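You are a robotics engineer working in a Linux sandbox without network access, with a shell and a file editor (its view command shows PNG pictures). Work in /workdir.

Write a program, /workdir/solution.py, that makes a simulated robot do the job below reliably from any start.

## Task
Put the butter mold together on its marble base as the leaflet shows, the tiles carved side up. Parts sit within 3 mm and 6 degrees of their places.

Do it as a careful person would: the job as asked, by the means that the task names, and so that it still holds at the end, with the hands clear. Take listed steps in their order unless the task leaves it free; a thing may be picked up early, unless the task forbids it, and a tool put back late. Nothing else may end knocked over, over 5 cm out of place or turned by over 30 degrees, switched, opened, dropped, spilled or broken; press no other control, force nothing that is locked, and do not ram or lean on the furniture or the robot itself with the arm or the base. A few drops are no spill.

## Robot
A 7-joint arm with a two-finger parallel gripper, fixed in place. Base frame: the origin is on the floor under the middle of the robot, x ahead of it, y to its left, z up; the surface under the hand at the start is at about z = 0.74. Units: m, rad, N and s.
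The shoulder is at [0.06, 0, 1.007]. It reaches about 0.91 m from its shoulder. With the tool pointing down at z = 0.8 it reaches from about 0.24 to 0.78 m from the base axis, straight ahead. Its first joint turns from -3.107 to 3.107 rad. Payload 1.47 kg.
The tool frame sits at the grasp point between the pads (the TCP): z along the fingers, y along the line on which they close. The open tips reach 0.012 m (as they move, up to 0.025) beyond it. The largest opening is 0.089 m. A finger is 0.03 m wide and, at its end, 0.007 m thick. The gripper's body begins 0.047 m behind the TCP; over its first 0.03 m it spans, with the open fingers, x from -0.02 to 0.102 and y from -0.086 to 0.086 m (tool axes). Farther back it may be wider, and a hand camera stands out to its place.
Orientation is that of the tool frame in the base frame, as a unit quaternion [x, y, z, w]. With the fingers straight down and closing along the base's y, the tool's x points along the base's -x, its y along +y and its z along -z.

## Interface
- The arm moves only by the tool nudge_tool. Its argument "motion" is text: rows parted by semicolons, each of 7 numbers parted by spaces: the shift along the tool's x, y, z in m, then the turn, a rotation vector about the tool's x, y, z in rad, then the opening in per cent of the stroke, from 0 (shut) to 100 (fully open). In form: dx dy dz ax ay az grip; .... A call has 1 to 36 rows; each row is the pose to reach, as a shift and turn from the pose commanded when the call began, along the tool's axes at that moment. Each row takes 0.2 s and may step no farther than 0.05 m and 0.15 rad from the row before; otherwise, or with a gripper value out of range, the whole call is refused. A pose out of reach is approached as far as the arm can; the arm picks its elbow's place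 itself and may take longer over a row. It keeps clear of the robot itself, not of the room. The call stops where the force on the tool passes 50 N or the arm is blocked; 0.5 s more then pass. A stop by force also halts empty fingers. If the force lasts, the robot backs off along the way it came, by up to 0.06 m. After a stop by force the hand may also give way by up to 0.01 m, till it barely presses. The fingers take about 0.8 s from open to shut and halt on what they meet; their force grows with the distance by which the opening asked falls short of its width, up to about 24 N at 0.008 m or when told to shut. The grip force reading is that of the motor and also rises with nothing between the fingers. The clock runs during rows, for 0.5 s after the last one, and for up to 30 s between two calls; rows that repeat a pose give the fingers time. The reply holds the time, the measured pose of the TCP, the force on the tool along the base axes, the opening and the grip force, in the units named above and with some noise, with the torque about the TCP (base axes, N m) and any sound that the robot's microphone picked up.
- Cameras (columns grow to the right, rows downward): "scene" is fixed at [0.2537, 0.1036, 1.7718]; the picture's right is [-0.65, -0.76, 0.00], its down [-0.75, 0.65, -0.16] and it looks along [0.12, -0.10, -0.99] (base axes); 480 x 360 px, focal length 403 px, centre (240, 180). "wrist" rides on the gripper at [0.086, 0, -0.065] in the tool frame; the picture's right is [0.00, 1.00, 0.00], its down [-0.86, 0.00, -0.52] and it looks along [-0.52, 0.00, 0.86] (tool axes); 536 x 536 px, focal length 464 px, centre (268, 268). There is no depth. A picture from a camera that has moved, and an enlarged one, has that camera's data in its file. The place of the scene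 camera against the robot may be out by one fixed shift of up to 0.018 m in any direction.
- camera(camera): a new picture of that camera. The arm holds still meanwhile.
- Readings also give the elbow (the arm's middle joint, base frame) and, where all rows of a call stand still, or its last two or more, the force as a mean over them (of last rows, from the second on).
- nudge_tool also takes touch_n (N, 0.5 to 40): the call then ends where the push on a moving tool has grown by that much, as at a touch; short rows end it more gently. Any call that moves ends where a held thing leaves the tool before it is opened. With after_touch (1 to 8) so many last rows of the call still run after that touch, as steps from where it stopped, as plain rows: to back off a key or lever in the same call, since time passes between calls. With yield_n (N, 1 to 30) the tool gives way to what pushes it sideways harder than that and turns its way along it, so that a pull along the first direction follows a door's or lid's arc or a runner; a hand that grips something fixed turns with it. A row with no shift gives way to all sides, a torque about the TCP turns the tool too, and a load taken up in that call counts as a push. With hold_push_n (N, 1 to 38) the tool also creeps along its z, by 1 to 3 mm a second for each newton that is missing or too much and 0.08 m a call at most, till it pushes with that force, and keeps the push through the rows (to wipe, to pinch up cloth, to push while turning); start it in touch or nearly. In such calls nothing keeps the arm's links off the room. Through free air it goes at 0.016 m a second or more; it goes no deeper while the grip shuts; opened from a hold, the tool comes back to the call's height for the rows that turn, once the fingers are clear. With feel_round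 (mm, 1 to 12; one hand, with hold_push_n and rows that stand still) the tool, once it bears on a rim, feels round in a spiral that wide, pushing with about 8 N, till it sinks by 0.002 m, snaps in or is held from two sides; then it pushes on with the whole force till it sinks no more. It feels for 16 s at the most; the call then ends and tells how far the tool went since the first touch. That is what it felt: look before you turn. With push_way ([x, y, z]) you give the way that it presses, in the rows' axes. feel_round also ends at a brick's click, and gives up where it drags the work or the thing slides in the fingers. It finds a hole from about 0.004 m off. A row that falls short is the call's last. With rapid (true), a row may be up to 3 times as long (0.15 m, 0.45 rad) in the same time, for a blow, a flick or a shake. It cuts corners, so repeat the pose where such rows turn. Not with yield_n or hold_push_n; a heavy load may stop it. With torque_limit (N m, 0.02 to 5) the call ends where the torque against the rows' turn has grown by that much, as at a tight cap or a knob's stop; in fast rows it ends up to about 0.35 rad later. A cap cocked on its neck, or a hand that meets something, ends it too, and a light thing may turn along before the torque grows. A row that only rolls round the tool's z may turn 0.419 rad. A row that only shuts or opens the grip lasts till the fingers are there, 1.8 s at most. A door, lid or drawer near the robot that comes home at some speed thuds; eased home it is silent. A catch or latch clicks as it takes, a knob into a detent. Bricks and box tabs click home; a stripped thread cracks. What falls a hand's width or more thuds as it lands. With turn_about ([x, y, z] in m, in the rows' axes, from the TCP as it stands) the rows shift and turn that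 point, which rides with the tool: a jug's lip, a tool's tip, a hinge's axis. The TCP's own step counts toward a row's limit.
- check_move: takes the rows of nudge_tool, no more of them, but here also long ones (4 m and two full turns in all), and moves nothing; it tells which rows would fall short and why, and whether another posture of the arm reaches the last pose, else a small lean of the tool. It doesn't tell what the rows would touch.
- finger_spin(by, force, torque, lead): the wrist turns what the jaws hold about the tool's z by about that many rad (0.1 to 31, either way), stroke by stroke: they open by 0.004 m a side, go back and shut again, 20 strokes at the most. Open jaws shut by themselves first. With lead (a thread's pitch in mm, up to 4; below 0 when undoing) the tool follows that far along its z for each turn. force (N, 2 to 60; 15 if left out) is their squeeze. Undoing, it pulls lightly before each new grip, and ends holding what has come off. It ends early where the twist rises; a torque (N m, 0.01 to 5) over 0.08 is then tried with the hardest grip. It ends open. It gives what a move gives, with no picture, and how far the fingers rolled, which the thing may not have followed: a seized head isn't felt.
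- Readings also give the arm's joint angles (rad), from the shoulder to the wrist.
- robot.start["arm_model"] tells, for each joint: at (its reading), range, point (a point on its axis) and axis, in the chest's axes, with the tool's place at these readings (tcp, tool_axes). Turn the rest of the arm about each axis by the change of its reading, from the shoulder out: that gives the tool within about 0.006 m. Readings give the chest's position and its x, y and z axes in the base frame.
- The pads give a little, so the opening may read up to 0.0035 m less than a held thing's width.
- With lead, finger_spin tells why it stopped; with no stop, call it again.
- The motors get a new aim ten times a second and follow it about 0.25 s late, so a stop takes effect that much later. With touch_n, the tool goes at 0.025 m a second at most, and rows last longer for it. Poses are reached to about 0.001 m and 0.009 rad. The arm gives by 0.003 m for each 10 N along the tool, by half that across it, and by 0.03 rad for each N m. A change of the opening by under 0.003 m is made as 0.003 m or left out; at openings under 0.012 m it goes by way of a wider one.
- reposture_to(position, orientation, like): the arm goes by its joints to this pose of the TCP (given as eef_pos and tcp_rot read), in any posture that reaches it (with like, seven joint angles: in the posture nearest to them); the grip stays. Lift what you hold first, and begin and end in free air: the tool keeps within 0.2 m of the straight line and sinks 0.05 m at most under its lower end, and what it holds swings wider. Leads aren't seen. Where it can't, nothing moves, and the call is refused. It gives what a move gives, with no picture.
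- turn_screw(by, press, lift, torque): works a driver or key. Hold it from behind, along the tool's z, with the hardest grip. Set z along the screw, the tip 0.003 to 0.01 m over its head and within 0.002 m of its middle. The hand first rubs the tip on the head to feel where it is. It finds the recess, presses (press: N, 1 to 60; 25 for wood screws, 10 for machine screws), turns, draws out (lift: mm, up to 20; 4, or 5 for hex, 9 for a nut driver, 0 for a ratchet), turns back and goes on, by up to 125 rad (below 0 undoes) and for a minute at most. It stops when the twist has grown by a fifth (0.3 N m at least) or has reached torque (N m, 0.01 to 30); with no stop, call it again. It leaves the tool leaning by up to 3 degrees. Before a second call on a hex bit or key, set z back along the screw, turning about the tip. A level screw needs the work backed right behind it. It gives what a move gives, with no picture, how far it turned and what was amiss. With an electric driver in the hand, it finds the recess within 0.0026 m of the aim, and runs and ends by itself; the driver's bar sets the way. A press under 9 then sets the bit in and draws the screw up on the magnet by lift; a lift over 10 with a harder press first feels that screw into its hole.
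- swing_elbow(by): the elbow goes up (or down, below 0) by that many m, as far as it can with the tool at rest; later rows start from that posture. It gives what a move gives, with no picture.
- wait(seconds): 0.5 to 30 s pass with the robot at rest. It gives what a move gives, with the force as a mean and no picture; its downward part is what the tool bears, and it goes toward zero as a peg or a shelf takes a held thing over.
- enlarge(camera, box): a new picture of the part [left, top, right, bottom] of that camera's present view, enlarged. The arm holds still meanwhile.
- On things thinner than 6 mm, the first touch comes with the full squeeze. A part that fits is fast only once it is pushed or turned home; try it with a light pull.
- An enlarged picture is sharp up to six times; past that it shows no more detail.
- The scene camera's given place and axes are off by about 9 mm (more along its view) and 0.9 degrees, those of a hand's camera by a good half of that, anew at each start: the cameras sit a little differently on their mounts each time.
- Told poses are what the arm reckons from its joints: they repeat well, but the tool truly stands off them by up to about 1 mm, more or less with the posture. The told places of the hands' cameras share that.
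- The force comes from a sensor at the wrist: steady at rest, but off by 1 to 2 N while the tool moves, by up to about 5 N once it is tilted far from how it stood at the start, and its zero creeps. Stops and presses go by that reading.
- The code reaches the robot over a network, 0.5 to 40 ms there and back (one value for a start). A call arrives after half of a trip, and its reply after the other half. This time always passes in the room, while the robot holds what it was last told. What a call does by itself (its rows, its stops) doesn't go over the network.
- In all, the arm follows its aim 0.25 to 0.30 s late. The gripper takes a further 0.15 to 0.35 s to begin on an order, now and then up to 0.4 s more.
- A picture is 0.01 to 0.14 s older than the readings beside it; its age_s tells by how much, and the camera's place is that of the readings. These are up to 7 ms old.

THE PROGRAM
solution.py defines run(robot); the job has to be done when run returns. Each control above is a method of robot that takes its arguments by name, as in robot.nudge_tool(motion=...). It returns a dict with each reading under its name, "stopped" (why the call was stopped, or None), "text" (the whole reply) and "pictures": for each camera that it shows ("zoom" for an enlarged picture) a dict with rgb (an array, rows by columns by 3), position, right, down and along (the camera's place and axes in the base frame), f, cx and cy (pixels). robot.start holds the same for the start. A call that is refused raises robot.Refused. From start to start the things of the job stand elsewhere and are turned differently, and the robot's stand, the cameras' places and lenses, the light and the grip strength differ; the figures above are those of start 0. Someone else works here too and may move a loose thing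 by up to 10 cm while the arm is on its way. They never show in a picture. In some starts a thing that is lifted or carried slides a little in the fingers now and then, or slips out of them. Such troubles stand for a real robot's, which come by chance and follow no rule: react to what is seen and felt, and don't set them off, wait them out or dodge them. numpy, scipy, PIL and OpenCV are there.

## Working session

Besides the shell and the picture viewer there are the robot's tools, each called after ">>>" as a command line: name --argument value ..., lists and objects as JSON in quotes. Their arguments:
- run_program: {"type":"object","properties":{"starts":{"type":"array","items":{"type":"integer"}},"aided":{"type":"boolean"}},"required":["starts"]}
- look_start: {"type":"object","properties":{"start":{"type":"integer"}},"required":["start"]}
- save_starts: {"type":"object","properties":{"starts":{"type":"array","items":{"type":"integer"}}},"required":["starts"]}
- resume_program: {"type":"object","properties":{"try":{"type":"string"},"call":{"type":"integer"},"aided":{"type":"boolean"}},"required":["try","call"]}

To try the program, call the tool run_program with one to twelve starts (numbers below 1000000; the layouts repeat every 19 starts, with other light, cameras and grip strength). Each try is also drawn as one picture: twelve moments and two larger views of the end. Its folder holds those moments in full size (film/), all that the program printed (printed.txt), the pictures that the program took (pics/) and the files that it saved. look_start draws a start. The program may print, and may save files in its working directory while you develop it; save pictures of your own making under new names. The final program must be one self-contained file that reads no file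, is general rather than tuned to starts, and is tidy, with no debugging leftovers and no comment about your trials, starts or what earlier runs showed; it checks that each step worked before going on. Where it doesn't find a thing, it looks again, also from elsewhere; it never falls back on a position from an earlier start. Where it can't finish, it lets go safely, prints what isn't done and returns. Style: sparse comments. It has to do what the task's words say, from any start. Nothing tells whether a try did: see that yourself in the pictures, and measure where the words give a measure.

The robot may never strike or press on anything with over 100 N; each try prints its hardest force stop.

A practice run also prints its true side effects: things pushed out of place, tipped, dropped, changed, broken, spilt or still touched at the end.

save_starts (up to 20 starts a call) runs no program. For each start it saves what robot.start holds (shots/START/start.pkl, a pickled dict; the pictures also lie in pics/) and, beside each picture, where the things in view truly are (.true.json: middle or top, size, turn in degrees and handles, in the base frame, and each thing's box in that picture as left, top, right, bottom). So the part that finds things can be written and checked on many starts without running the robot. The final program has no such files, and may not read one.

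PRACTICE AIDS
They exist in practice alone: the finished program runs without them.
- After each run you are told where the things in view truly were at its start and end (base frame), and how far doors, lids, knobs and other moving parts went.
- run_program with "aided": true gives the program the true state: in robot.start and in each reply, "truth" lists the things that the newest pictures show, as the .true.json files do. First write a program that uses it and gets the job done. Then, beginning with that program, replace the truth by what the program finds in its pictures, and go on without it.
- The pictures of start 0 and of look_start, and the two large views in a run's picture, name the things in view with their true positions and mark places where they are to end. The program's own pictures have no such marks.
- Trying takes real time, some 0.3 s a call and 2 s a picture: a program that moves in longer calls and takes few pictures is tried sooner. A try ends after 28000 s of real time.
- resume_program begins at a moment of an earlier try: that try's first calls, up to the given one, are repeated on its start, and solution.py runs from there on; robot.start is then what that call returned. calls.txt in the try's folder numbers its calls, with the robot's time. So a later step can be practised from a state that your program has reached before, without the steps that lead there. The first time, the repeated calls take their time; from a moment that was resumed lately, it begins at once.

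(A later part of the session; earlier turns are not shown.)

```bash
cd /workdir && cat src/40_arm.py src/45_plan.py
```

```text
# ---------------------------------------------------------------- arm

STROKE = 0.0889
GIVE = 0.0003
SHOULDER = np.array([0.06, 0.0])


def hand(p, yaw, lean=0.0):
    """Tool pose with the fingers down, x along yaw, the tips swung towards x by lean."""
    c, s = np.cos(yaw), np.sin(yaw)
    return pose(p, np.array([[c, s, 0], [s, -c, 0], [0, 0, -1.0]]) @ rot(Y * lean))


def hand_yaw(T):
    return np.arctan2(T[..., 1, 0] + T[..., 0, 1], T[..., 0, 0] - T[..., 1, 1])


def hand_lean(T):
    return np.arctan2(T[..., 2, 0], -T[..., 2, 2])


def bearing(p):
    return np.arctan2(p[..., 1] - SHOULDER[1], p[..., 0] - SHOULDER[0])


def radius_of(p):
    return np.linalg.norm(p[..., :2] - SHOULDER, axis=-1)


def wrist_of(T):
    return T[..., :3, 3] - 0.27 * T[..., :3, 2]


def polar(angle, radius, z):
    return np.array([SHOULDER[0] + radius * np.cos(angle), SHOULDER[1] + radius * np.sin(angle), z])


class Arm:
    """Keeps track of the commanded pose and turns poses in the base frame into rows."""

    def __init__(self, robot):
        self.robot, self.reading, self.opening = robot, robot.start, STROKE
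        self.aim = self.measured()
        model = robot.start["arm_model"]
        chest = np.array(robot.start["chest position"])
        self.q0, self.limits = np.array(model["at"]), np.array(model["range"])
        self.pivots, self.axes = np.array(model["point"]) + chest, unit(np.array(model["axis"]))
        self.tool0 = pose(model["tcp"] + chest, nearest_rotation(np.array(model["tool_axes"]).T))

    def measured(self):
        return pose(self.reading["eef_pos"], Rotation.from_quat(self.reading["tcp_rot"]).as_matrix())

    @property
    def width(self):
        return self.reading["grip_width"]

    @property
    def force(self):
        return np.array(self.reading["force"])

    def forward(self, q):
        T, axes, pivots = np.eye(4), [], []
        for axis, pivot, angle in zip(self.axes, self.pivots, q - self.q0):
            axes.append(T[:3, :3] @ axis)
            pivots.append(apply(T, pivot))
            R = rot(axis * angle)
            T = T @ pose(pivot - R @ pivot, R)
        T = T @ self.tool0
        return T, np.vstack([np.cross(axes, T[:3, 3] - pivots).T, np.array(axes).T]), np.array(pivots)

    def joints(self, T):
        """Elbow-up joint angles for a tool pose, or None where it is out of reach."""
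        angle = bearing(T[:3, 3] - 0.15 * T[:3, 2])
        q = np.array([angle, 0.3, 0.0, 1.9, 0.0, 0.9, wrap(angle - hand_yaw(T))])
        free = [0, 1, 3, 4, 5, 6]
        for _ in range(30):
            now, J, _ = self.forward(q)
            error = np.r_[T[:3, 3] - now[:3, 3], rotvec(T[:3, :3] @ now[:3, :3].T)]
            if np.abs(error).max() < 3e-4:
                q[6] = wrap(q[6])
                return q if np.all((q > self.limits[:, 0]) & (q < self.limits[:, 1])) else None
            J = J[:, free]
            step = J.T @ np.linalg.solve(J @ J.T + 2e-5 * np.eye(6), error)
            q[free] += step * min(1, 0.4 / np.abs(step).max())
        return None

    def strain(self, T):
        """By how much a pose turns the wrist towards flipping over or folding against the forearm."""
        q = self.joints(T)
        return np.inf if q is None else max(0.25 - q[5], q[5] - 1.9, abs(q[4]) - 1.7, 0)

    def send(self, path, **options):
        """Run through the poses; returns why the arm stopped early, or None."""
        percent = np.clip(100 * self.opening / STROKE, 0, 100)
        for i in range(0, len(path), 36):
            part = path[i:i + 36]
            rows = (" ".join("%.6f" % v for v in untwist(inv(self.aim) @ T)) + " %.1f" % percent for T in part)
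            self.reading = self.robot.nudge_tool(motion="; ".join(rows), **options)
            self.aim = part[-1]
            if self.reading["stopped"]:
                self.aim = self.measured()
                return self.reading["stopped"]
        return None

    def between(self, A, B, step):
        d = untwist(inv(A) @ B)
        count = int(max(np.linalg.norm(d[:3]) / step, np.linalg.norm(d[3:]) / 0.142)) + 1
        return [A @ twist(d * k / count) for k in range(1, count + 1)]

    def reposture(self, q):
        self.reading = self.robot.reposture_to(position=self.aim[:3, 3].tolist(), like=q.tolist(),
                                               orientation=Rotation.from_matrix(self.aim[:3, :3]).as_quat().tolist())
        self.resume()

    def resume(self):
        """In free air: takes the measured pose for the commanded one where the two have drifted apart."""
        drift = untwist(inv(self.aim) @ self.measured())
        if np.linalg.norm(drift[:3]) > 0.0015 or np.linalg.norm(drift[3:]) > 0.012:
            self.aim = self.measured()

    def unload(self, free):
        """Comes up by as much as the arm has given under its push."""
        self.aim = shifted(self.measured(), -Z * GIVE * max(self.force[2] - free, 0))
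        self.send([shifted(self.aim, Z * np.round(GIVE * max(self.force[2] - free, 0) / MM) * MM)] * 2)

    def aim_for(self, want, now, point=np.zeros(3)):
        """The pose to command, in steps that the motors can make, to bring a point of the tool from now to want."""
        turn = rotvec(want[:3, :3] @ now[:3, :3].T)
        R = rot(np.where(np.abs(turn) > 0.0062, turn, 0))
        step = apply(want, point) - R @ now[:3, :3] @ point - now[:3, 3]
        step = np.where(np.abs(step) > 0.58 * MM, np.round(step / MM) * MM, 0)
        return pose(self.aim[:3, 3] + step, R @ self.aim[:3, :3])

    def sweep(self, A, B, dip, straighten):
        """Poses along an arc about the shoulder, drawn in by dip midway, the wrist turning the way that its joint allows."""
        a0, a1 = bearing(A[:3, 3]), bearing(B[:3, 3])
        y0, y1 = hand_yaw(A), hand_yaw(B)
        q = self.joints(B)
        roll = wrap(a1 - y1) if q is None else q[6]
        turn = a1 - a0 - roll + self.reading["joint angles"][6]
        turn += wrap(y1 - y0 - turn)
        t0, t1 = (rotvec(hand(0, y)[:3, :3].T @ T[:3, :3]) for y, T in ((y0, A), (y1, B)))
        r0, r1 = radius_of(A[:3, 3]), radius_of(B[:3, 3])
        length = np.linalg.norm([(a1 - a0) * max(r0, r1), abs(r1 - r0) + np.pi * dip, B[2, 3] - A[2, 3]])
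        bend = np.linalg.norm(t0) + np.linalg.norm(t1) if straighten else np.linalg.norm(t1 - t0)
        count = int(max(length / 0.04, (abs(turn) + bend) * (1.5 if dip else 1) / 0.14)) + 1
        path = []
        for u in np.arange(1, count + 1) / count:
            r, v = r0 + (r1 - r0) * u, u * u * (3 - 2 * u) if dip else u
            p = polar(a0 + (a1 - a0) * u, max(r - dip * np.sin(np.pi * u), min(r, 0.32)), A[2, 3] + (B[2, 3] - A[2, 3]) * u)
            tilt = t0 * max(1 - 3 * u, 0) + t1 * max(3 * u - 2, 0) if straighten else t0 + (t1 - t0) * v
            path.append(hand(p, y0 + turn * v) @ pose(R=rot(tilt)))
        return path

    def grip(self, opening):
        self.opening = opening
        self.send([self.aim])



# ---------------------------------------------------------------- planning grasps

PICK_SPARES, RELEASE_SPARE = (0.016, 0.009), 0.008
FAIR, EXTRA_LEG = 2.6, 1.5


def pinches(kind):
    """The boxes of a part that the pads can take between them, each with the axis on which they close."""
    shape = SHAPES[kind]
    if kind == "clamp":
        return [(shape.boxes[0], 0), (shape.boxes[0], 1), (np.array([[-20, -6, 18], [20, 6, 30]]) * MM, 2)]
    if kind == "presser":
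        return [(shape.boxes[3], 1), (shape.boxes[1], 1), (np.array([[-67, -8, 0], [67, 8, 58]]) * MM, 2)]
    return [(np.array([shape.lo, shape.hi]), axis) for axis in range(3) if shape.hi[axis] - shape.lo[axis] < 0.07]


def transformed(poses, points):
    return points @ poses[:, :3, :3].transpose(0, 2, 1) + poses[:, None, :3, 3]


@lru_cache(None)
def hand_points(width, spare, boxes=None):
    """Points on the front and the flanks of the space that the hand takes up as it opens by spare."""
    shut, wide = hand_shape(width).boxes[:boxes], hand_shape(width + spare).boxes[:boxes]
    points = []
    for i, (lo, hi) in enumerate(zip(np.minimum(shut[:, 0], wide[:, 0]), np.maximum(shut[:, 1], wide[:, 1]))):
        step = 0.005 if i < 4 else 0.009 if i < 6 else 0.014 if i < 10 else 0.04
        grid = np.stack(np.meshgrid(*[np.linspace(a, b, int((b - a) / step) + 2) for a, b in zip(lo, hi)]), -1).reshape(-1, 3)
        points.append(grid[(grid[:, 2] == hi[2]) | ((grid[:, 0] == lo[0]) | (grid[:, 0] == hi[0])) & (boxes is None)])
    return np.concatenate(points).astype(np.float32)


@lru_cache(None)
def grips(kind):
    """For each width: tool poses in the part's frame, their costs, and which of them are much alike."""
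    shape, sets = SHAPES[kind], []
    for (lo, hi), axis in pinches(kind):
        middle, half, width = (lo + hi) / 2, (hi - lo) / 2, hi[axis] - lo[axis]
        tip, plane = tip_reach(width), [k for k in range(3) if k != axis]
        steps = [np.array([i for i in range(-64, 65) if abs(i) < h / MM + 16 and (abs(i) > h / MM - 14 or i % 8 == 0)]) * MM
                 for h in half[plane]]
        offsets = np.array(list(product(*steps)))
        pad = np.array(list(product(np.linspace(-14, 14, 15), np.linspace(-7.5, 7.5, 8)))) * MM
        near = [(x, y * (width / 2 + 0.005), tip - z) for x in (-0.015, 0, 0.015) for y in (-1, 1) for z in (0, 0.012, 0.024)]
        near += [(x, 0, z) for x, z in ((-0.012, tip - 0.054), (0.012, tip - 0.054), (-0.028, -0.043), (0.028, -0.043),
                                        (0.07, -0.056), (0.092, -0.056), (0.116, -0.056), (-0.056, -0.08))]
        most = np.prod(np.minimum(np.sort(2 * half[plane]), (0.016, 0.03))) / 0.016 / 0.03
        found = []
        for n, (sign, angle) in enumerate(product((-1, 1), np.arange(24) * np.pi / 12)):
            y, z = np.eye(3)[axis] * sign, np.array([np.cos(angle), np.sin(angle)]) @ np.eye(3)[plane]
            R = np.c_[np.cross(y, z), y, z]
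            depth = (half[plane] - np.abs(offsets[:, None] + pad @ R[plane][:, ::2].T)).min(2)
            cover = np.clip(depth / 0.002 + 0.5, 0, 1).mean(1)
            at, cover = offsets[cover > 0.04], cover[cover > 0.04]
            poses = np.repeat(pose(middle - (tip - 0.0085) * z, R)[None], len(at), 0)
            poses[:, plane, 3] += at
            points = transformed(poses, np.array(near))[:, :, None]
            keep = ~((points > shape.boxes[:, 0] - MM) & (points < shape.boxes[:, 1] + MM)).all(3).any((1, 2))
            lever = np.abs(at @ np.eye(3)[plane, 0]) / (0.05 if half[0] > 0.03 or kind == "presser" else 0.025)
            share = np.minimum(cover / most, 1)
            cost = 2 * (1 - share) ** 2 + 12 * np.maximum(0.35 - share, 0) + lever ** 2 + 0.3 * (1 - most) + 2 * width
            cost += 3 * np.maximum(-at @ z[plane] - half[plane] @ np.abs(z[plane]) + 0.012, 0)
            found.append([m[keep] for m in (poses.astype(np.float32), cost, n * 10000 + np.round(at / 0.009) @ (100, 1))])
        sets.append((round(width, 4), *map(np.concatenate, zip(*found))))
    return sets


@lru_cache(None)
def turns_needed(kind):
    """For each way of lying: the first way that looks the same, and how many quarter turns bring it upright."""
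    alike = {up: min(list(UP).index(up_side(R @ S[:3, :3])) for S in SYMMETRIES[kind]) for up, R in UP.items()}
    count = {up: 0 for up in UP if alike[up] == 0}
    for level, up, to in product(range(3), UP, UP):
        if count.get(to) == level and any(abs(np.cross(UP[up][2], UP[to][2])[axis]) > 0.9 for _, axis in pinches(kind)):
            count.setdefault(up, level + 1)
    return {up: (list(UP)[alike[up]], count[up]) for up in UP}


class Relief:
    """The heights of what stands around a place, widened a little."""

    def __init__(self, bodies, table, middle):
        self.corner, self.height = middle[:2] - 0.3, np.full((600, 600), table - MM, np.float32)
        for corners in sorted((c for b in bodies for c in b.slices()), key=lambda c: c[:, 2].max()):
            hull = cv2.convexHull(np.round((corners[:, :2] - self.corner) / MM * 8).astype(np.int32))
            cv2.fillConvexPoly(self.height, hull, float(corners[:, 2].max()), shift=3)
        self.height = cv2.dilate(self.height, disc(2))

    def clearance(self, points):
        cells = np.clip((points[..., :2] - self.corner) / MM + 0.5, 0, 599).astype(np.int32)
        return points[..., 2] - self.height[cells[..., 1], cells[..., 0]]


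class Plan:
    """Take the part at grip (the tool in its frame) and bring it to goal: a seat, or a spot on the table."""

    def __init__(self, cost=np.inf, grip=None, width=0.0, spare=0.0, goal=None, turn=None, seating=False):
        self.cost, self.grip, self.width, self.spare = cost, grip, width, spare
        self.goal, self.turn, self.seating = goal, turn, seating

    def __lt__(self, other):
        return self.cost < other.cost


class Planner:
    def __init__(self, arm, floor):
        self.arm, self.floor, self.table, self.failed = arm, floor, floor.level, []

    def overhang(self, points):
        """How far the points reach into a wall, or over other things by more than their height allows."""
        excess = self.floor.at(self.floor.depth, points) - np.minimum(0.42 * (points[..., 2] - self.table), 0.04)
        for normal, offset in self.floor.walls:
            excess = np.maximum(excess, points @ normal - offset)
        return np.maximum(excess.max(-1), 0)

    def stand(self, tools, points, relief, leaning):
        """What it costs to have these points of the hand at the poses; infinite where they would touch something."""
        cost, lean = np.full(len(tools), np.inf), hand_lean(tools)
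        ok = (np.abs(tools[:, 2, 1]) < 0.55) & (lean > -0.6) & (lean < 1.35) & (radius_of(wrist_of(tools)) < 0.76)
        ok &= (tools[:, 2, :3] @ points[::7].T).min(1) + tools[:, 2, 3] > self.table - MM
        if ok.any():
            points = transformed(tools[ok], points)
            room = relief.clearance(points).min(1)
            cost[ok] = np.where(room < 1.1 * MM, np.inf, leaning * (lean[ok] / 0.45) ** 2 + 0.1 * (lean[ok] < -0.1) + 4 * tools[ok, 2, 1] ** 2
                                + 0.2 * np.clip(1 - room / 0.004, 0, 1) + np.sqrt(self.overhang(points[:, ::2]) / 0.003))
        return cost

    def posture(self, tool):
        """What it costs the arm to reach a pose and to rise from it."""
        q, above = self.arm.joints(tool), self.arm.joints(shifted(tool, 0.04 * Z))
        if q is None or above is None or abs(q[6]) > 2.75 or min(q[3], above[3]) < 0.42:
            return np.inf
        wrist = self.arm.forward(q)[2][5] + 0.055 * np.array([X, -X, Y, -Y, -Z])
        if wrist[:, 2].min() < self.table + 0.07 or q[5] < 0.2 or above[5] > 1.85 or abs(q[4]) > 1.75:
            return np.inf
        return 3 * max(abs(q[6]) - 2.2, 0) ** 2 + 4 * max(0.8 - q[3], 0) ** 2 + 4 * max(q[3] - 2.9, 0) + self.overhang(wrist) / 0.01

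    def picks(self, kind, start, others):
        """The grasps with which the fingertips are free where the part lies, with their costs so far."""
        here, sets = Relief(others, self.table, start[:3, 3]), []
        for (width, poses, cost, group), (i, spare) in product(grips(kind), enumerate(PICK_SPARES)):
            tools = start.astype(np.float32) @ poses
            tips = self.stand(tools, hand_points(width, spare, 2), here, 0.12)
            order = np.argsort(cost + tips)[:np.isfinite(tips).sum()]
            order = order[np.argsort(group[order], kind="stable")]
            first = np.unique(group[order], return_index=True, return_inverse=True)
            whole = self.stand(tools[order[first[1]]], hand_points(width, spare), here, 0.12)
            total = (cost + tips)[order] + (whole - tips[order[first[1]]])[first[2]] + 0.3 * i
            for T in self.failed:
                gap = np.abs(tools[order] - T)
                total += (gap[:, :3, 3].max(1) < 0.012) & (gap[:, :3, :3].max((1, 2)) < 0.15)
            order, total = order[np.isfinite(total)], total[np.isfinite(total)]
            sets.append((width, spare, poses[order], total, group[order]))
        return sets

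    def carry(self, kind, start, picks, goal, others, seating):
        """The best single grasp that takes a part from start to goal, or to a pose that looks the same."""
        there, leaning, options = Relief(others, self.table, goal[:3, 3]), 1.4 if seating else 0.1, []
        for (width, spare, poses, cost, group), turn in product(picks, SYMMETRIES[kind]):
            tools = (goal @ inv(turn)).astype(np.float32) @ poses
            total = cost + self.stand(tools, hand_points(width, RELEASE_SPARE, 2), there, leaning)
            order = np.argsort(total)[:np.isfinite(total).sum()]
            order = order[np.unique(group[order], return_index=True)[1]]
            total = cost[order] + self.stand(tools[order], hand_points(width, RELEASE_SPARE), there, leaning)
            options += [Plan(c, pose(poses[i][:3, 3], nearest_rotation(poses[i][:3, :3].astype(float))), width, spare, goal, turn, seating)
                        for c, i in zip(total, order) if np.isfinite(c)]
        best, known = Plan(), {}
        for plan in sorted(options):
            for tool in (start @ plan.grip, goal @ inv(plan.turn) @ plan.grip):
                key = tuple(np.round(tool[:3] * (30, 30, 30, 25)).ravel())
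                if plan.cost < best.cost:
                    known[key] = known[key] if key in known else self.posture(tool)
                    plan.cost += known[key]
            best = min(best, plan)
        return best

    def spots(self, kind, up, near, others):
        """Free places on the table for a part that lies one way, the roomiest for each heading."""
        rest = lying(kind, up)
        lo, hi = (f(apply(rest, box_corners(SHAPES[kind].boxes)), axis=(0, 1)) for f in (np.min, np.max))
        outline = np.array(list(product(*[np.linspace(a, b, int((b - a) / 0.012) + 2) for a, b in zip(lo[:2], hi[:2])], [0])))
        taken = (~self.floor.free).astype(np.uint8)
        for corners in (c for b in others for c in b.corners):
            cv2.fillConvexPoly(taken, cv2.convexHull(self.floor.cells(corners)), 1)
        room = cv2.distanceTransform(1 - taken, cv2.DIST_L2, 5) * CELL
        places = np.c_[np.argwhere(room[::5, ::5] > 0.025)[:, ::-1] * 5 * CELL + self.floor.corner]
        places = np.c_[places, np.full(len(places), self.table)]
        for yaw in np.arange(12) * np.pi / 6 if len(places) else ():
            free = self.floor.at(room, places[:, None] + outline @ rot(Z * yaw).T).min(1)
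            merit = (np.minimum(free, 0.07) - 0.25 * np.maximum(np.abs(radius_of(places) - 0.52) - 0.06, 0)
                     - 0.03 * np.linalg.norm(places - near, axis=1) - (free < 0.02))
            if merit.max() > -0.5:
                yield upright(*places[merit.argmax()], yaw) @ rest

    def way(self, kind, start, goal, others, legs):
        """The first move of a good way to the seat, over the table if need be, at the cost of the whole way."""
        picks, ways = self.picks(kind, start, others), turns_needed(kind)
        best, (now, needed) = self.carry(kind, start, picks, goal, others, True), ways[up_side(start)]
        for turns in range(max(needed - 1, 0), needed + 1):
            if best.cost < FAIR + 5 * (needed + turns) or legs <= max(turns, 1):
                break
            ups = [now] if turns == needed else {up for up, count in ways.values() if count == turns and (kind, up) != ("clamp", "+x")}
            firsts = [self.carry(kind, start, picks, spot, others, False) for up in ups for spot in self.spots(kind, up, goal[:3, 3], others)]
            for plan in sorted(firsts)[:5]:
                if plan.cost + EXTRA_LEG < best.cost:
                    rest = self.way(kind, plan.goal, goal, others, legs - 1).cost
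                    plan.cost += EXTRA_LEG + rest
                    best = min(best, plan)
                    if rest < 1.5 + 6 * turns:
                        break
        return best
```

```bash
cd /workdir && cat src/50_bench.py
```

```text
# ---------------------------------------------------------------- keeping track of the bench

TABLE = 0.74
SLOT_FLOOR = 0.005
NAMES = {"tile": "carved tile", "side": "grooved side", "end": "end board", "divider": "thin divider",
         "clamp": "pinned clamp", "presser": "triple presser"}


def note(*words):
    pass


class Stuck(Exception):
    """The job cannot go on."""


class Slipped(Exception):
    """The part has left the fingers."""


class Bench:
    """What stands where, and the moves and pictures that tell it."""

    def __init__(self, robot):
        self.robot, self.arm, self.lens = robot, Arm(robot), Lens()
        self.table, self.base, self.holder, self.parts, self.planner = TABLE, None, None, [], None
        self.held, self.hold, self.grasp, self.held_width = None, None, None, 0.0
        self.headroom = 0.058

    def bodies(self, *but):
        return [b for b in [self.base, self.holder] + self.parts if b and b is not self.held and b not in but]

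    def mold(self):
        return [self.base] + [p for p in self.parts if p.seat is not None]

    def seat_pose(self, kind, index):
        return self.base.T @ seat_on_base(kind, index)

    def open_seats(self, kind):
        return [i for i in range(len(STEPS[kind][0])) if not any(p.kind == kind and p.seat == i for p in self.parts)]

    def missing(self, kind):
        return len(STEPS[kind][0]) - sum(p.kind == kind for p in self.parts)

    # ---- moving

    def move(self, path, **options):
        stop = self.arm.send(path, **options)
        if stop and "as was asked" not in stop and "feel_round" not in options:
            note("  stopped:", stop[:200], self.arm.force, self.arm.width * 1000)
        if self.held and self.arm.width < max(self.held_width - 0.005, 0.0015):
            raise Slipped
        return stop

    def line(self, T, step, **options):
        return self.move(self.arm.between(self.arm.aim, T, step), **options)

    def envelope(self, T):
        """Corner points of the hand and of what it holds."""
        points = box_corners(hand_shape(max(self.arm.opening, self.arm.width)).boxes).reshape(-1, 3)
        if self.held:
            points = np.r_[points, Body(self.held.kind, self.hold).corners.reshape(-1, 3)]
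        return apply(T, points)

    def lifted(self, T):
        """The pose raised clear of all that stands on the table, and drawn in if it is out of reach."""
        top = max([b.corners[..., 2].max() for b in self.bodies()] + [self.table + self.headroom])
        T = shifted(T, Z * max(top + 0.022 - self.envelope(T)[:, 2].min(), 0))
        for _ in range(12):
            q = self.arm.joints(T)
            if q is not None and q[3] > 0.35 or radius_of(T[:3, 3]) < 0.5:
                break
            T = shifted(T, -0.01 * rot(Z * bearing(T[:3, 3]))[:, 0])
        return T

    def rise(self, height=0.0):
        """The way straight up, by that much at least, until the hand and its load are clear."""
        start = self.arm.aim
        clear = self.lifted(shifted(start, Z * height))
        if clear[2, 3] - start[2, 3] < MM:
            return []
        above = shifted(start, Z * min(clear[2, 3] - start[2, 3], 0.04))
        return self.arm.between(start, above, 0.015) + self.arm.between(above, clear, 0.025)

    def off_walls(self, T, margin):
        for normal, offset in self.planner.floor.walls if self.planner else ():
            T = shifted(T, -normal * max((self.envelope(T) @ normal).max() - offset + margin, 0))
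        return T

    def raise_elbow(self):
        """Brings the arm back into its usual posture where it has wandered from it."""
        now, back = np.array(self.arm.reading["joint angles"]), self.arm.aim
        usual = self.arm.joints(back)
        if usual is None or abs(now[2]) < 0.5 and abs(now[4] - usual[4]) < 1.2:
            return
        roomy = self.off_walls(shifted(back, 0.04 * Z), 0.05)
        if abs(now[4] - usual[4]) > 1.6:
            place = polar(bearing(back[:3, 3]), 0.45, max(back[2, 3], self.table + 0.25))
            roomy = self.off_walls(self.lifted(hand(place, hand_yaw(back))), 0.2)
            note("  FLIPPED", now, usual)
        if self.arm.strain(roomy) == 0:
            self.line(roomy, 0.03)
            try:
                self.arm.reposture(self.arm.joints(roomy))
            except self.robot.Refused as why:
                note("  REFUSED", why)
            note("  elbow", now, np.array(self.arm.reading["joint angles"]))
            self.move(self.arm.between(self.arm.aim, back, 0.03) + [back])

    def travel(self, T):
        """Rises, swings over and ends at or above the pose; returns what stopped the hand, if anything."""
        path = self.rise() or [self.arm.aim]
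        A, B = path[-1], self.lifted(T)
        low, options = min(self.envelope(P)[:, 2].min() for P in (A, B)), []
        for dip, straighten in product((0, 0.05, 0.1, 0.18), (False, True)):
            swing = [self.off_walls(shifted(P, Z * max(low - self.envelope(P)[:, 2].min(), 0)), 0.012)
                     for P in self.arm.sweep(A, B, dip, straighten)]
            overhang = max(self.planner.overhang(self.envelope(P)) for P in swing) if self.planner else 0
            strain = min(max(map(self.arm.strain, swing[::2])), 0.5)
            options.append((overhang + 0.04 * strain + 0.03 * dip + 0.001 * straighten, overhang, swing))
            if options[-1][0] < 0.004:
                break
        cost, overhang, swing = min(options, key=lambda o: o[0])
        for P in swing:
            path += self.arm.between(path[-1], P, 0.046)
        note("  risky travel", round(cost, 3), round(overhang, 3)) if cost > 0.01 else None
        stop = self.move(path + path[-1:], **({"touch_n": 12} if overhang > 0.01 else {}))
        if not stop:
            self.raise_elbow()
            if np.linalg.norm((B - path[-1])[:3, 3]) > MM:
                stop = self.line(B, 0.005, touch_n=5)
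        self.arm.resume()
        return stop

    # ---- looking

    def look(self):
        view = View(self.robot.camera(camera="wrist")["pictures"]["wrist"], self.lens, self.arm.width)
        self.lens.note(inv(self.arm.measured()) @ view.told)
        return view

    def facing(self, target, yaw, lean, distance):
        """The tool pose from which the camera looks at a point, past what the hand holds."""
        camera = hand((0, 0, 0), yaw, lean) @ self.lens.mount
        ray = unit(camera[:3, 2] + 0.36 * bool(self.held) * camera[:3, 0])
        return hand(target - distance * ray - camera[:3, 3], yaw, lean)

    def can_stand(self, T):
        return self.arm.strain(T) == 0 and not (self.planner and self.planner.overhang(self.envelope(T)) > 0)

    def tour(self, poses):
        views = []
        if not self.held:
            self.travel(self.arm.aim) if self.rise() else None
            self.arm.opening = STROKE
        for T in filter(self.can_stand, poses):
            self.travel(T)
            views.append(self.look())
            if self.held:
                views[-1].hide(Body(self.held.kind, self.hold))
        return views

    def overview(self, shift):
        """Pictures of the whole workplace: the far part, then the near part."""
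        scene = self.robot.start["pictures"]["scene"]
        eye, axis = np.array(scene["position"]), np.array(scene["along"])
        middle = bearing(eye + axis * (self.table - eye[2]) / axis[2]) + shift
        way = 1 if bearing(self.arm.aim[:3, 3]) < middle else -1
        rows = [(a, 0.34, 0.36, 0.85) for a in (-0.8, -0.4, 0, 0.4, 0.8)] + [(a, 0.3, 0.32, 0.4) for a in (0.78, 0.26, -0.26, -0.78)]
        return self.tour(hand(polar(middle + way * a, radius, self.table + z), middle + way * a, lean) for a, radius, z, lean in rows)

    def around(self, target, distance, count=4, skew=0.0):
        """Pictures of a place from sides as far apart as the arm and the room allow."""
        stands = [(turn, self.facing(target, bearing(target) + turn, lean, distance)) for turn, lean in
                  product(skew + np.array([0, 0.4, -0.4, 0.8, -0.8, 1.3, -1.3, 1.8, -1.8, 2.3, -2.3]), (0.1, -0.15, 0.45, 0.8))]
        stands = [(turn, T) for turn, T in stands if radius_of(wrist_of(T)) > 0.2 and self.can_stand(T)]
        rays, chosen = np.array([T[:3, :3] @ self.lens.mount[:3, 2] for _, T in stands]), [0] * bool(stands)
        while len(chosen) < min(count, len(stands)):
            chosen.append((rays @ rays[chosen].T).max(1).argmin())
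        way = 1 if wrap(hand_yaw(self.arm.aim) - bearing(target)) < 0 else -1
        return self.tour(stands[i][1] for i in sorted(chosen, key=lambda i: way * stands[i][0]))

    def survey(self):
        """Finds the base, calibrates the camera on it, and finds the parts."""
        for shift in (0, 0.2, -0.2):
            self.base, views = None, self.overview(shift)
            self.lens.balance(views[:5])
            self.base = find_base(views[:5], self.table) or find_base(views[5:], self.table)
            if self.base:
                top, poses = self.base.T[:3, 3] + Z * SLAB_TOP * MM, []
                way = 1 if bearing(self.arm.aim[:3, 3]) < bearing(top) else -1
                for turn, lean, distance, ahead in ((2.1, 0.2, 0.3, 0), (1.4, 0.85, 0.46, 0.12), (0.6, 0.2, 0.3, 0), (0, 0.75, 0.46, 0.08),
                                                    (-0.6, 0.2, 0.3, 0), (-1.4, 0.85, 0.46, 0.12), (-2.1, 0.2, 0.3, 0)):
                    yaw = bearing(top) + way * turn
                    poses.append(self.facing(top + ahead * rot(Z * yaw)[:, 0], yaw, lean, distance))
                views += self.tour(poses)
                if calibrate(self.lens, self.base, views):
                    self.table = self.base.T[2, 3]
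                    if self.fit_mold(views[-1]):
                        break
        else:
            raise Stuck("the marble base was not found")
        note("lens", untwist(self.lens.error) * 1000, self.base.T[:3, 3] * 1000)
        for _ in range(2):
            self.parts, self.holder = [], None
            self.take_stock(views)
            self.steady(views)
        self.planner = Planner(self.arm, Floor(views, self.table, self.base, self.bodies()))

    def take_stock(self, views):
        """Finds the holder, the boards in it and the parts that stand on the table."""
        for kind in ("side", "presser", "end", "divider", "tile", "clamp"):
            if kind == "end":
                self.holder = find_holder(views, self.table, self.base.centre, 0.6, self.bodies())
            if kind not in BOARDS:
                self.adopt(find(kind, self.missing(kind), views, self.table, self.base.centre, 0.6, self.bodies()))
            elif self.holder:
                self.adopt(find(kind, 4, views, self.table + SLOT_FLOOR, self.holder.centre, 0.14, self.bodies()))

    def steady(self, views):
        """Corrects each picture's pose, which errs a little with the arm's posture, by the known things in it."""
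        for view in views:
            fit = Fit(self.bodies(), [view], view.T, [0.001] * 3 + [0.003] * 3)
            if fit.support > 0.5 and fit.count > 150:
                view.told = inv(fit.D) @ view.told

    def adopt(self, found, least=0.45):
        for body, quality in sorted(found, key=lambda r: -r[1]):
            if quality > least and self.missing(body.kind) and not any(overlap(body, b) for b in self.bodies()):
                self.parts.append(body)
                note("  found", body.kind, body.centre * 1000, "up", body.T[2, :3], round(quality, 2))

    def squared(self, body, quality, views):
        """The body laid flat on the table, the holder or the slab, if it fits about as well that way."""
        for level in (0, SLOT_FLOOR, 0.016, SLAB_TOP * MM):
            flat = Body(body.kind, at_rest(body, self.table + level))
            if np.abs(flat.corners - body.corners).max() < 0.004:
                flat, fit = settle(flat, views, self.bodies(body), 0)
                if fit > quality - 0.08:
                    return flat, max(fit, quality) + 0.02
        return body, quality

    def pick_out(self, kind, views, middle, half, guesses):
        """Looks in the pictures for loose parts of a kind, whichever way they lie and on whatever."""
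        found = []
        guessed = [settle(b, seen_in(b, views), self.bodies(), 0.006) for b in guesses if seen_in(b, views)]
        for body, quality in guessed + Hull(views, self.planner.floor, middle, half, self.bodies()).find(kind):
            if quality > 0.4:
                near = seen_in(body, views)
                if kind in BOARDS and up_side(body.T) in ("+x", "-x"):
                    # A board is almost square; one that stands is taken to stand on its proper edge.
                    body.T = body.T @ spun(kind, Y, np.pi / 2)
                body, quality = self.squared(body, quality, near)
                if kind == "tile":
                    body.T = carved_side_out(body, near, self.bodies())
                found.append((body, quality - 0.6 * (1 - footing(body, self.bodies(), self.table))))
        return found

    def hunt(self, kind, near=None, guesses=()):
        """Looks for missing parts of a kind: near a place, then everywhere, then both again from other sides."""
        found = []
        for stage, least in enumerate((0.72, 0.68, 0.55, 0.45)):
            local = stage % 2 == 0
            if not self.missing(kind) or local and near is None:
                continue
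            note("  hunt", kind, stage, near)
            if local:
                middle = np.r_[near[:2], self.table + 0.02]
                views = self.around(middle, 0.33 - 0.03 * stage, 4 + stage // 2, 0.1 * stage)
            else:
                middle = self.base.centre
                views = self.overview(0.2 * (stage - 2)) + self.around(middle, 0.42, 3)
            self.steady(views)
            if not local or self.holder and np.linalg.norm(self.holder.centre - middle) < 0.22:
                self.follow_holder(views, middle, 0.3 if local else 0.6)
            found += self.pick_out(kind, views, middle, 0.2 if local else 0.6, guesses)
            self.adopt(found, least)

    def follow_holder(self, views, middle, half):
        """Finds the holder anew if it no longer fits where it stood; the boards in it go along."""
        old, others = self.holder, self.bodies(self.holder)
        boards = [p for p in self.parts if old and p.kind in BOARDS and in_slot(p, old)]
        new, fit = settle(old, seen_in(old, views), others) if old and seen_in(old, views) else (None, 0)
        if fit < 0.6:
            new = find_holder(views, self.table, middle, half, [b for b in others if b not in boards], max(fit + 0.15, 0.4))
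            note("  holder moved", new.centre * 1000, round(fit, 2)) if new else None
        if new:
            for board in boards:
                board.T = new.T @ inv(old.T) @ board.T
            self.holder = new

    def lose(self, part, guesses=()):
        """Forgets where a part is and looks for it again."""
        usual = self.headroom
        self.headroom = max(np.ptp(part.corners[..., 2]), usual)
        self.parts.remove(part)
        self.hunt(part.kind, part.centre, guesses)
        self.headroom = usual

    # ---- fitting

    def place_mold(self, T):
        self.base.T = upright(*apply(T, 0.04 * Z) - 0.04 * Z, heading(T))
        for part in self.mold()[1:]:
            part.T = self.seat_pose(part.kind, part.seat)

    def fit_mold(self, view, most=0.02):
        """Updates the pose of the base and of all that is seated on it; False if it has moved by more than most."""
        self.place_mold(shifted(self.base.T, Z * (self.table - self.base.T[2, 3]) / 2))
        mold = self.mold()
        blockers = self.bodies(*mold) + ([Body(self.held.kind, view.tool @ self.hold)] if self.held else [])
        fits = [Fit(mold, [view], shifted(self.base.T, 0.04 * Z), [0.005, 0.005, 0.0007, 0.002, 0.002, 0.03], blockers, reach)
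                for reach in (None, [0.009, 0.009, 0, 0, 0, 0.05])]
        fit = fits[int(fits[1].support > fits[0].support + 0.03)]
        if np.abs(fit.twist[:3]).max() > MM or fit.support < 0.65:
            note("  mold", fit.twist * 1000, round(fit.support, 2), fit.count)
        if fit.support < 0.42 or fit.count < 40 or np.linalg.norm(fit.twist[:2]) > most:
            return False
        self.place_mold(fit.D @ self.base.T)
        return True

    def find_mold(self):
        """Looks for the base, with all that is seated on it, around the place where it stood."""
        mold, frame, views = self.mold(), shifted(self.base.T, 0.04 * Z), []

        def fitted(T, spreads):
            D = T @ inv(frame)
            fit = Fit(moved(mold, D), views, T, [0.005, 0.005, 0.001, 0.002, 0.002, 0.05], spreads=spreads)
            return (fit.support - 0.3) * np.sqrt(fit.count), fit.D @ T, fit

        for distance, skew in ((0.44, 0), (0.36, 0.2)):
            views += self.around(self.base.centre, distance, 4, skew)
            guesses = [frame @ upright(x, y, 0, yaw) for x, y in product((-0.08, 0, 0.08), repeat=2) for yaw in np.linspace(-0.5, 0.5, 5)]
            guesses = [search(moved(mold, T @ inv(frame)), views, T, [0.042, 0.042, 0, 0, 0, 0.13]) @ T for T in guesses] + [frame]
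            guesses = [T for _, T, _ in sorted((fitted(T, (2.5,)) for T in guesses), key=lambda r: -r[0])[:3]]
            # The compartments look alike, so a fit may be out by one of them.
            guesses = [T @ pose(X * i * PITCH * MM) for T in guesses for i in (-1, 0, 1)]
            _, T, fit = max((fitted(T, (3.0, 2.0, 1.4, 1.2)) for T in guesses), key=lambda r: r[0])
            note("  find mold", untwist(inv(frame) @ T) * 1000, round(fit.support, 2), fit.count)
            if fit.support > 0.55 and fit.count > 300:
                return self.place_mold(T @ pose(-0.04 * Z))
        raise Stuck("the marble base is no longer to be seen")

    def fit_between_pads(self, body, view, starts, sigma, reach, blockers=()):
        """The best fit, with its merit, of a pinched part that may be shifted and turned in the plane of the pads."""
        pads, options = upright(*apply(view.tool, 0.017 * Z), hand_yaw(view.tool)), []
        for sunk in starts:
            fit = Fit(moved([body], pose(-sunk * Z)), [view], pads, sigma, blockers, reach)
            D = fit.D @ pose(-sunk * Z)
            merit = 0.55 * fit.cross_support + 0.45 * fit.support - 0.5 * (1 - woodiness(moved([body], D)[0], [view], blockers)[0])
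            fit.twist = untwist(inv(pads) @ D @ pads)
            options.append((merit - 8 * abs(fit.twist[0]) - 0.1 * np.tanh(abs(fit.twist[4]) / 0.04), inv(view.tool) @ D @ body.T, fit))
        return max(options, key=lambda o: o[0])

    def fit_hold(self, view):
        """Updates the held part's pose in the hand, which is as it was grasped unless it has plainly slid."""
        body = Body(self.held.kind, view.tool @ self.grasp)
        merit, self.hold, fit = max((self.fit_between_pads(body, view, [0], [0.0007, 0.0004, 0.0005, 0.004, 0.006, 0.005], reach)
                                     for reach in (None, [0, 0.001, 0, 0, 0, 0])), key=lambda o: o[0])
        if fit.cross_support < 0.75:
            wide = max((self.fit_between_pads(body, view, np.arange(-4, 25, 4) * MM, [x, 0.0003, 0.003, 0.003, turn / 2 + 0.01, 0.003],
                                              [x, 0, 0.002, 0, turn, 0]) for x, turn in ((0.001, 0), (0.007, 0), (0.005, 0.35))), key=lambda o: o[0])
            if fit.cross_support < 0.5 or wide[0] > merit + 0.15:
                note("  hold", round(merit, 2), round(fit.cross_support, 2), "wide", wide[2].twist * 1000, round(wide[0], 2), round(wide[2].cross_support, 2))
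            if wide[0] > merit + 0.15:
                merit, self.grasp, self.hold = wide[0], wide[1], wide[1]
        return merit
```

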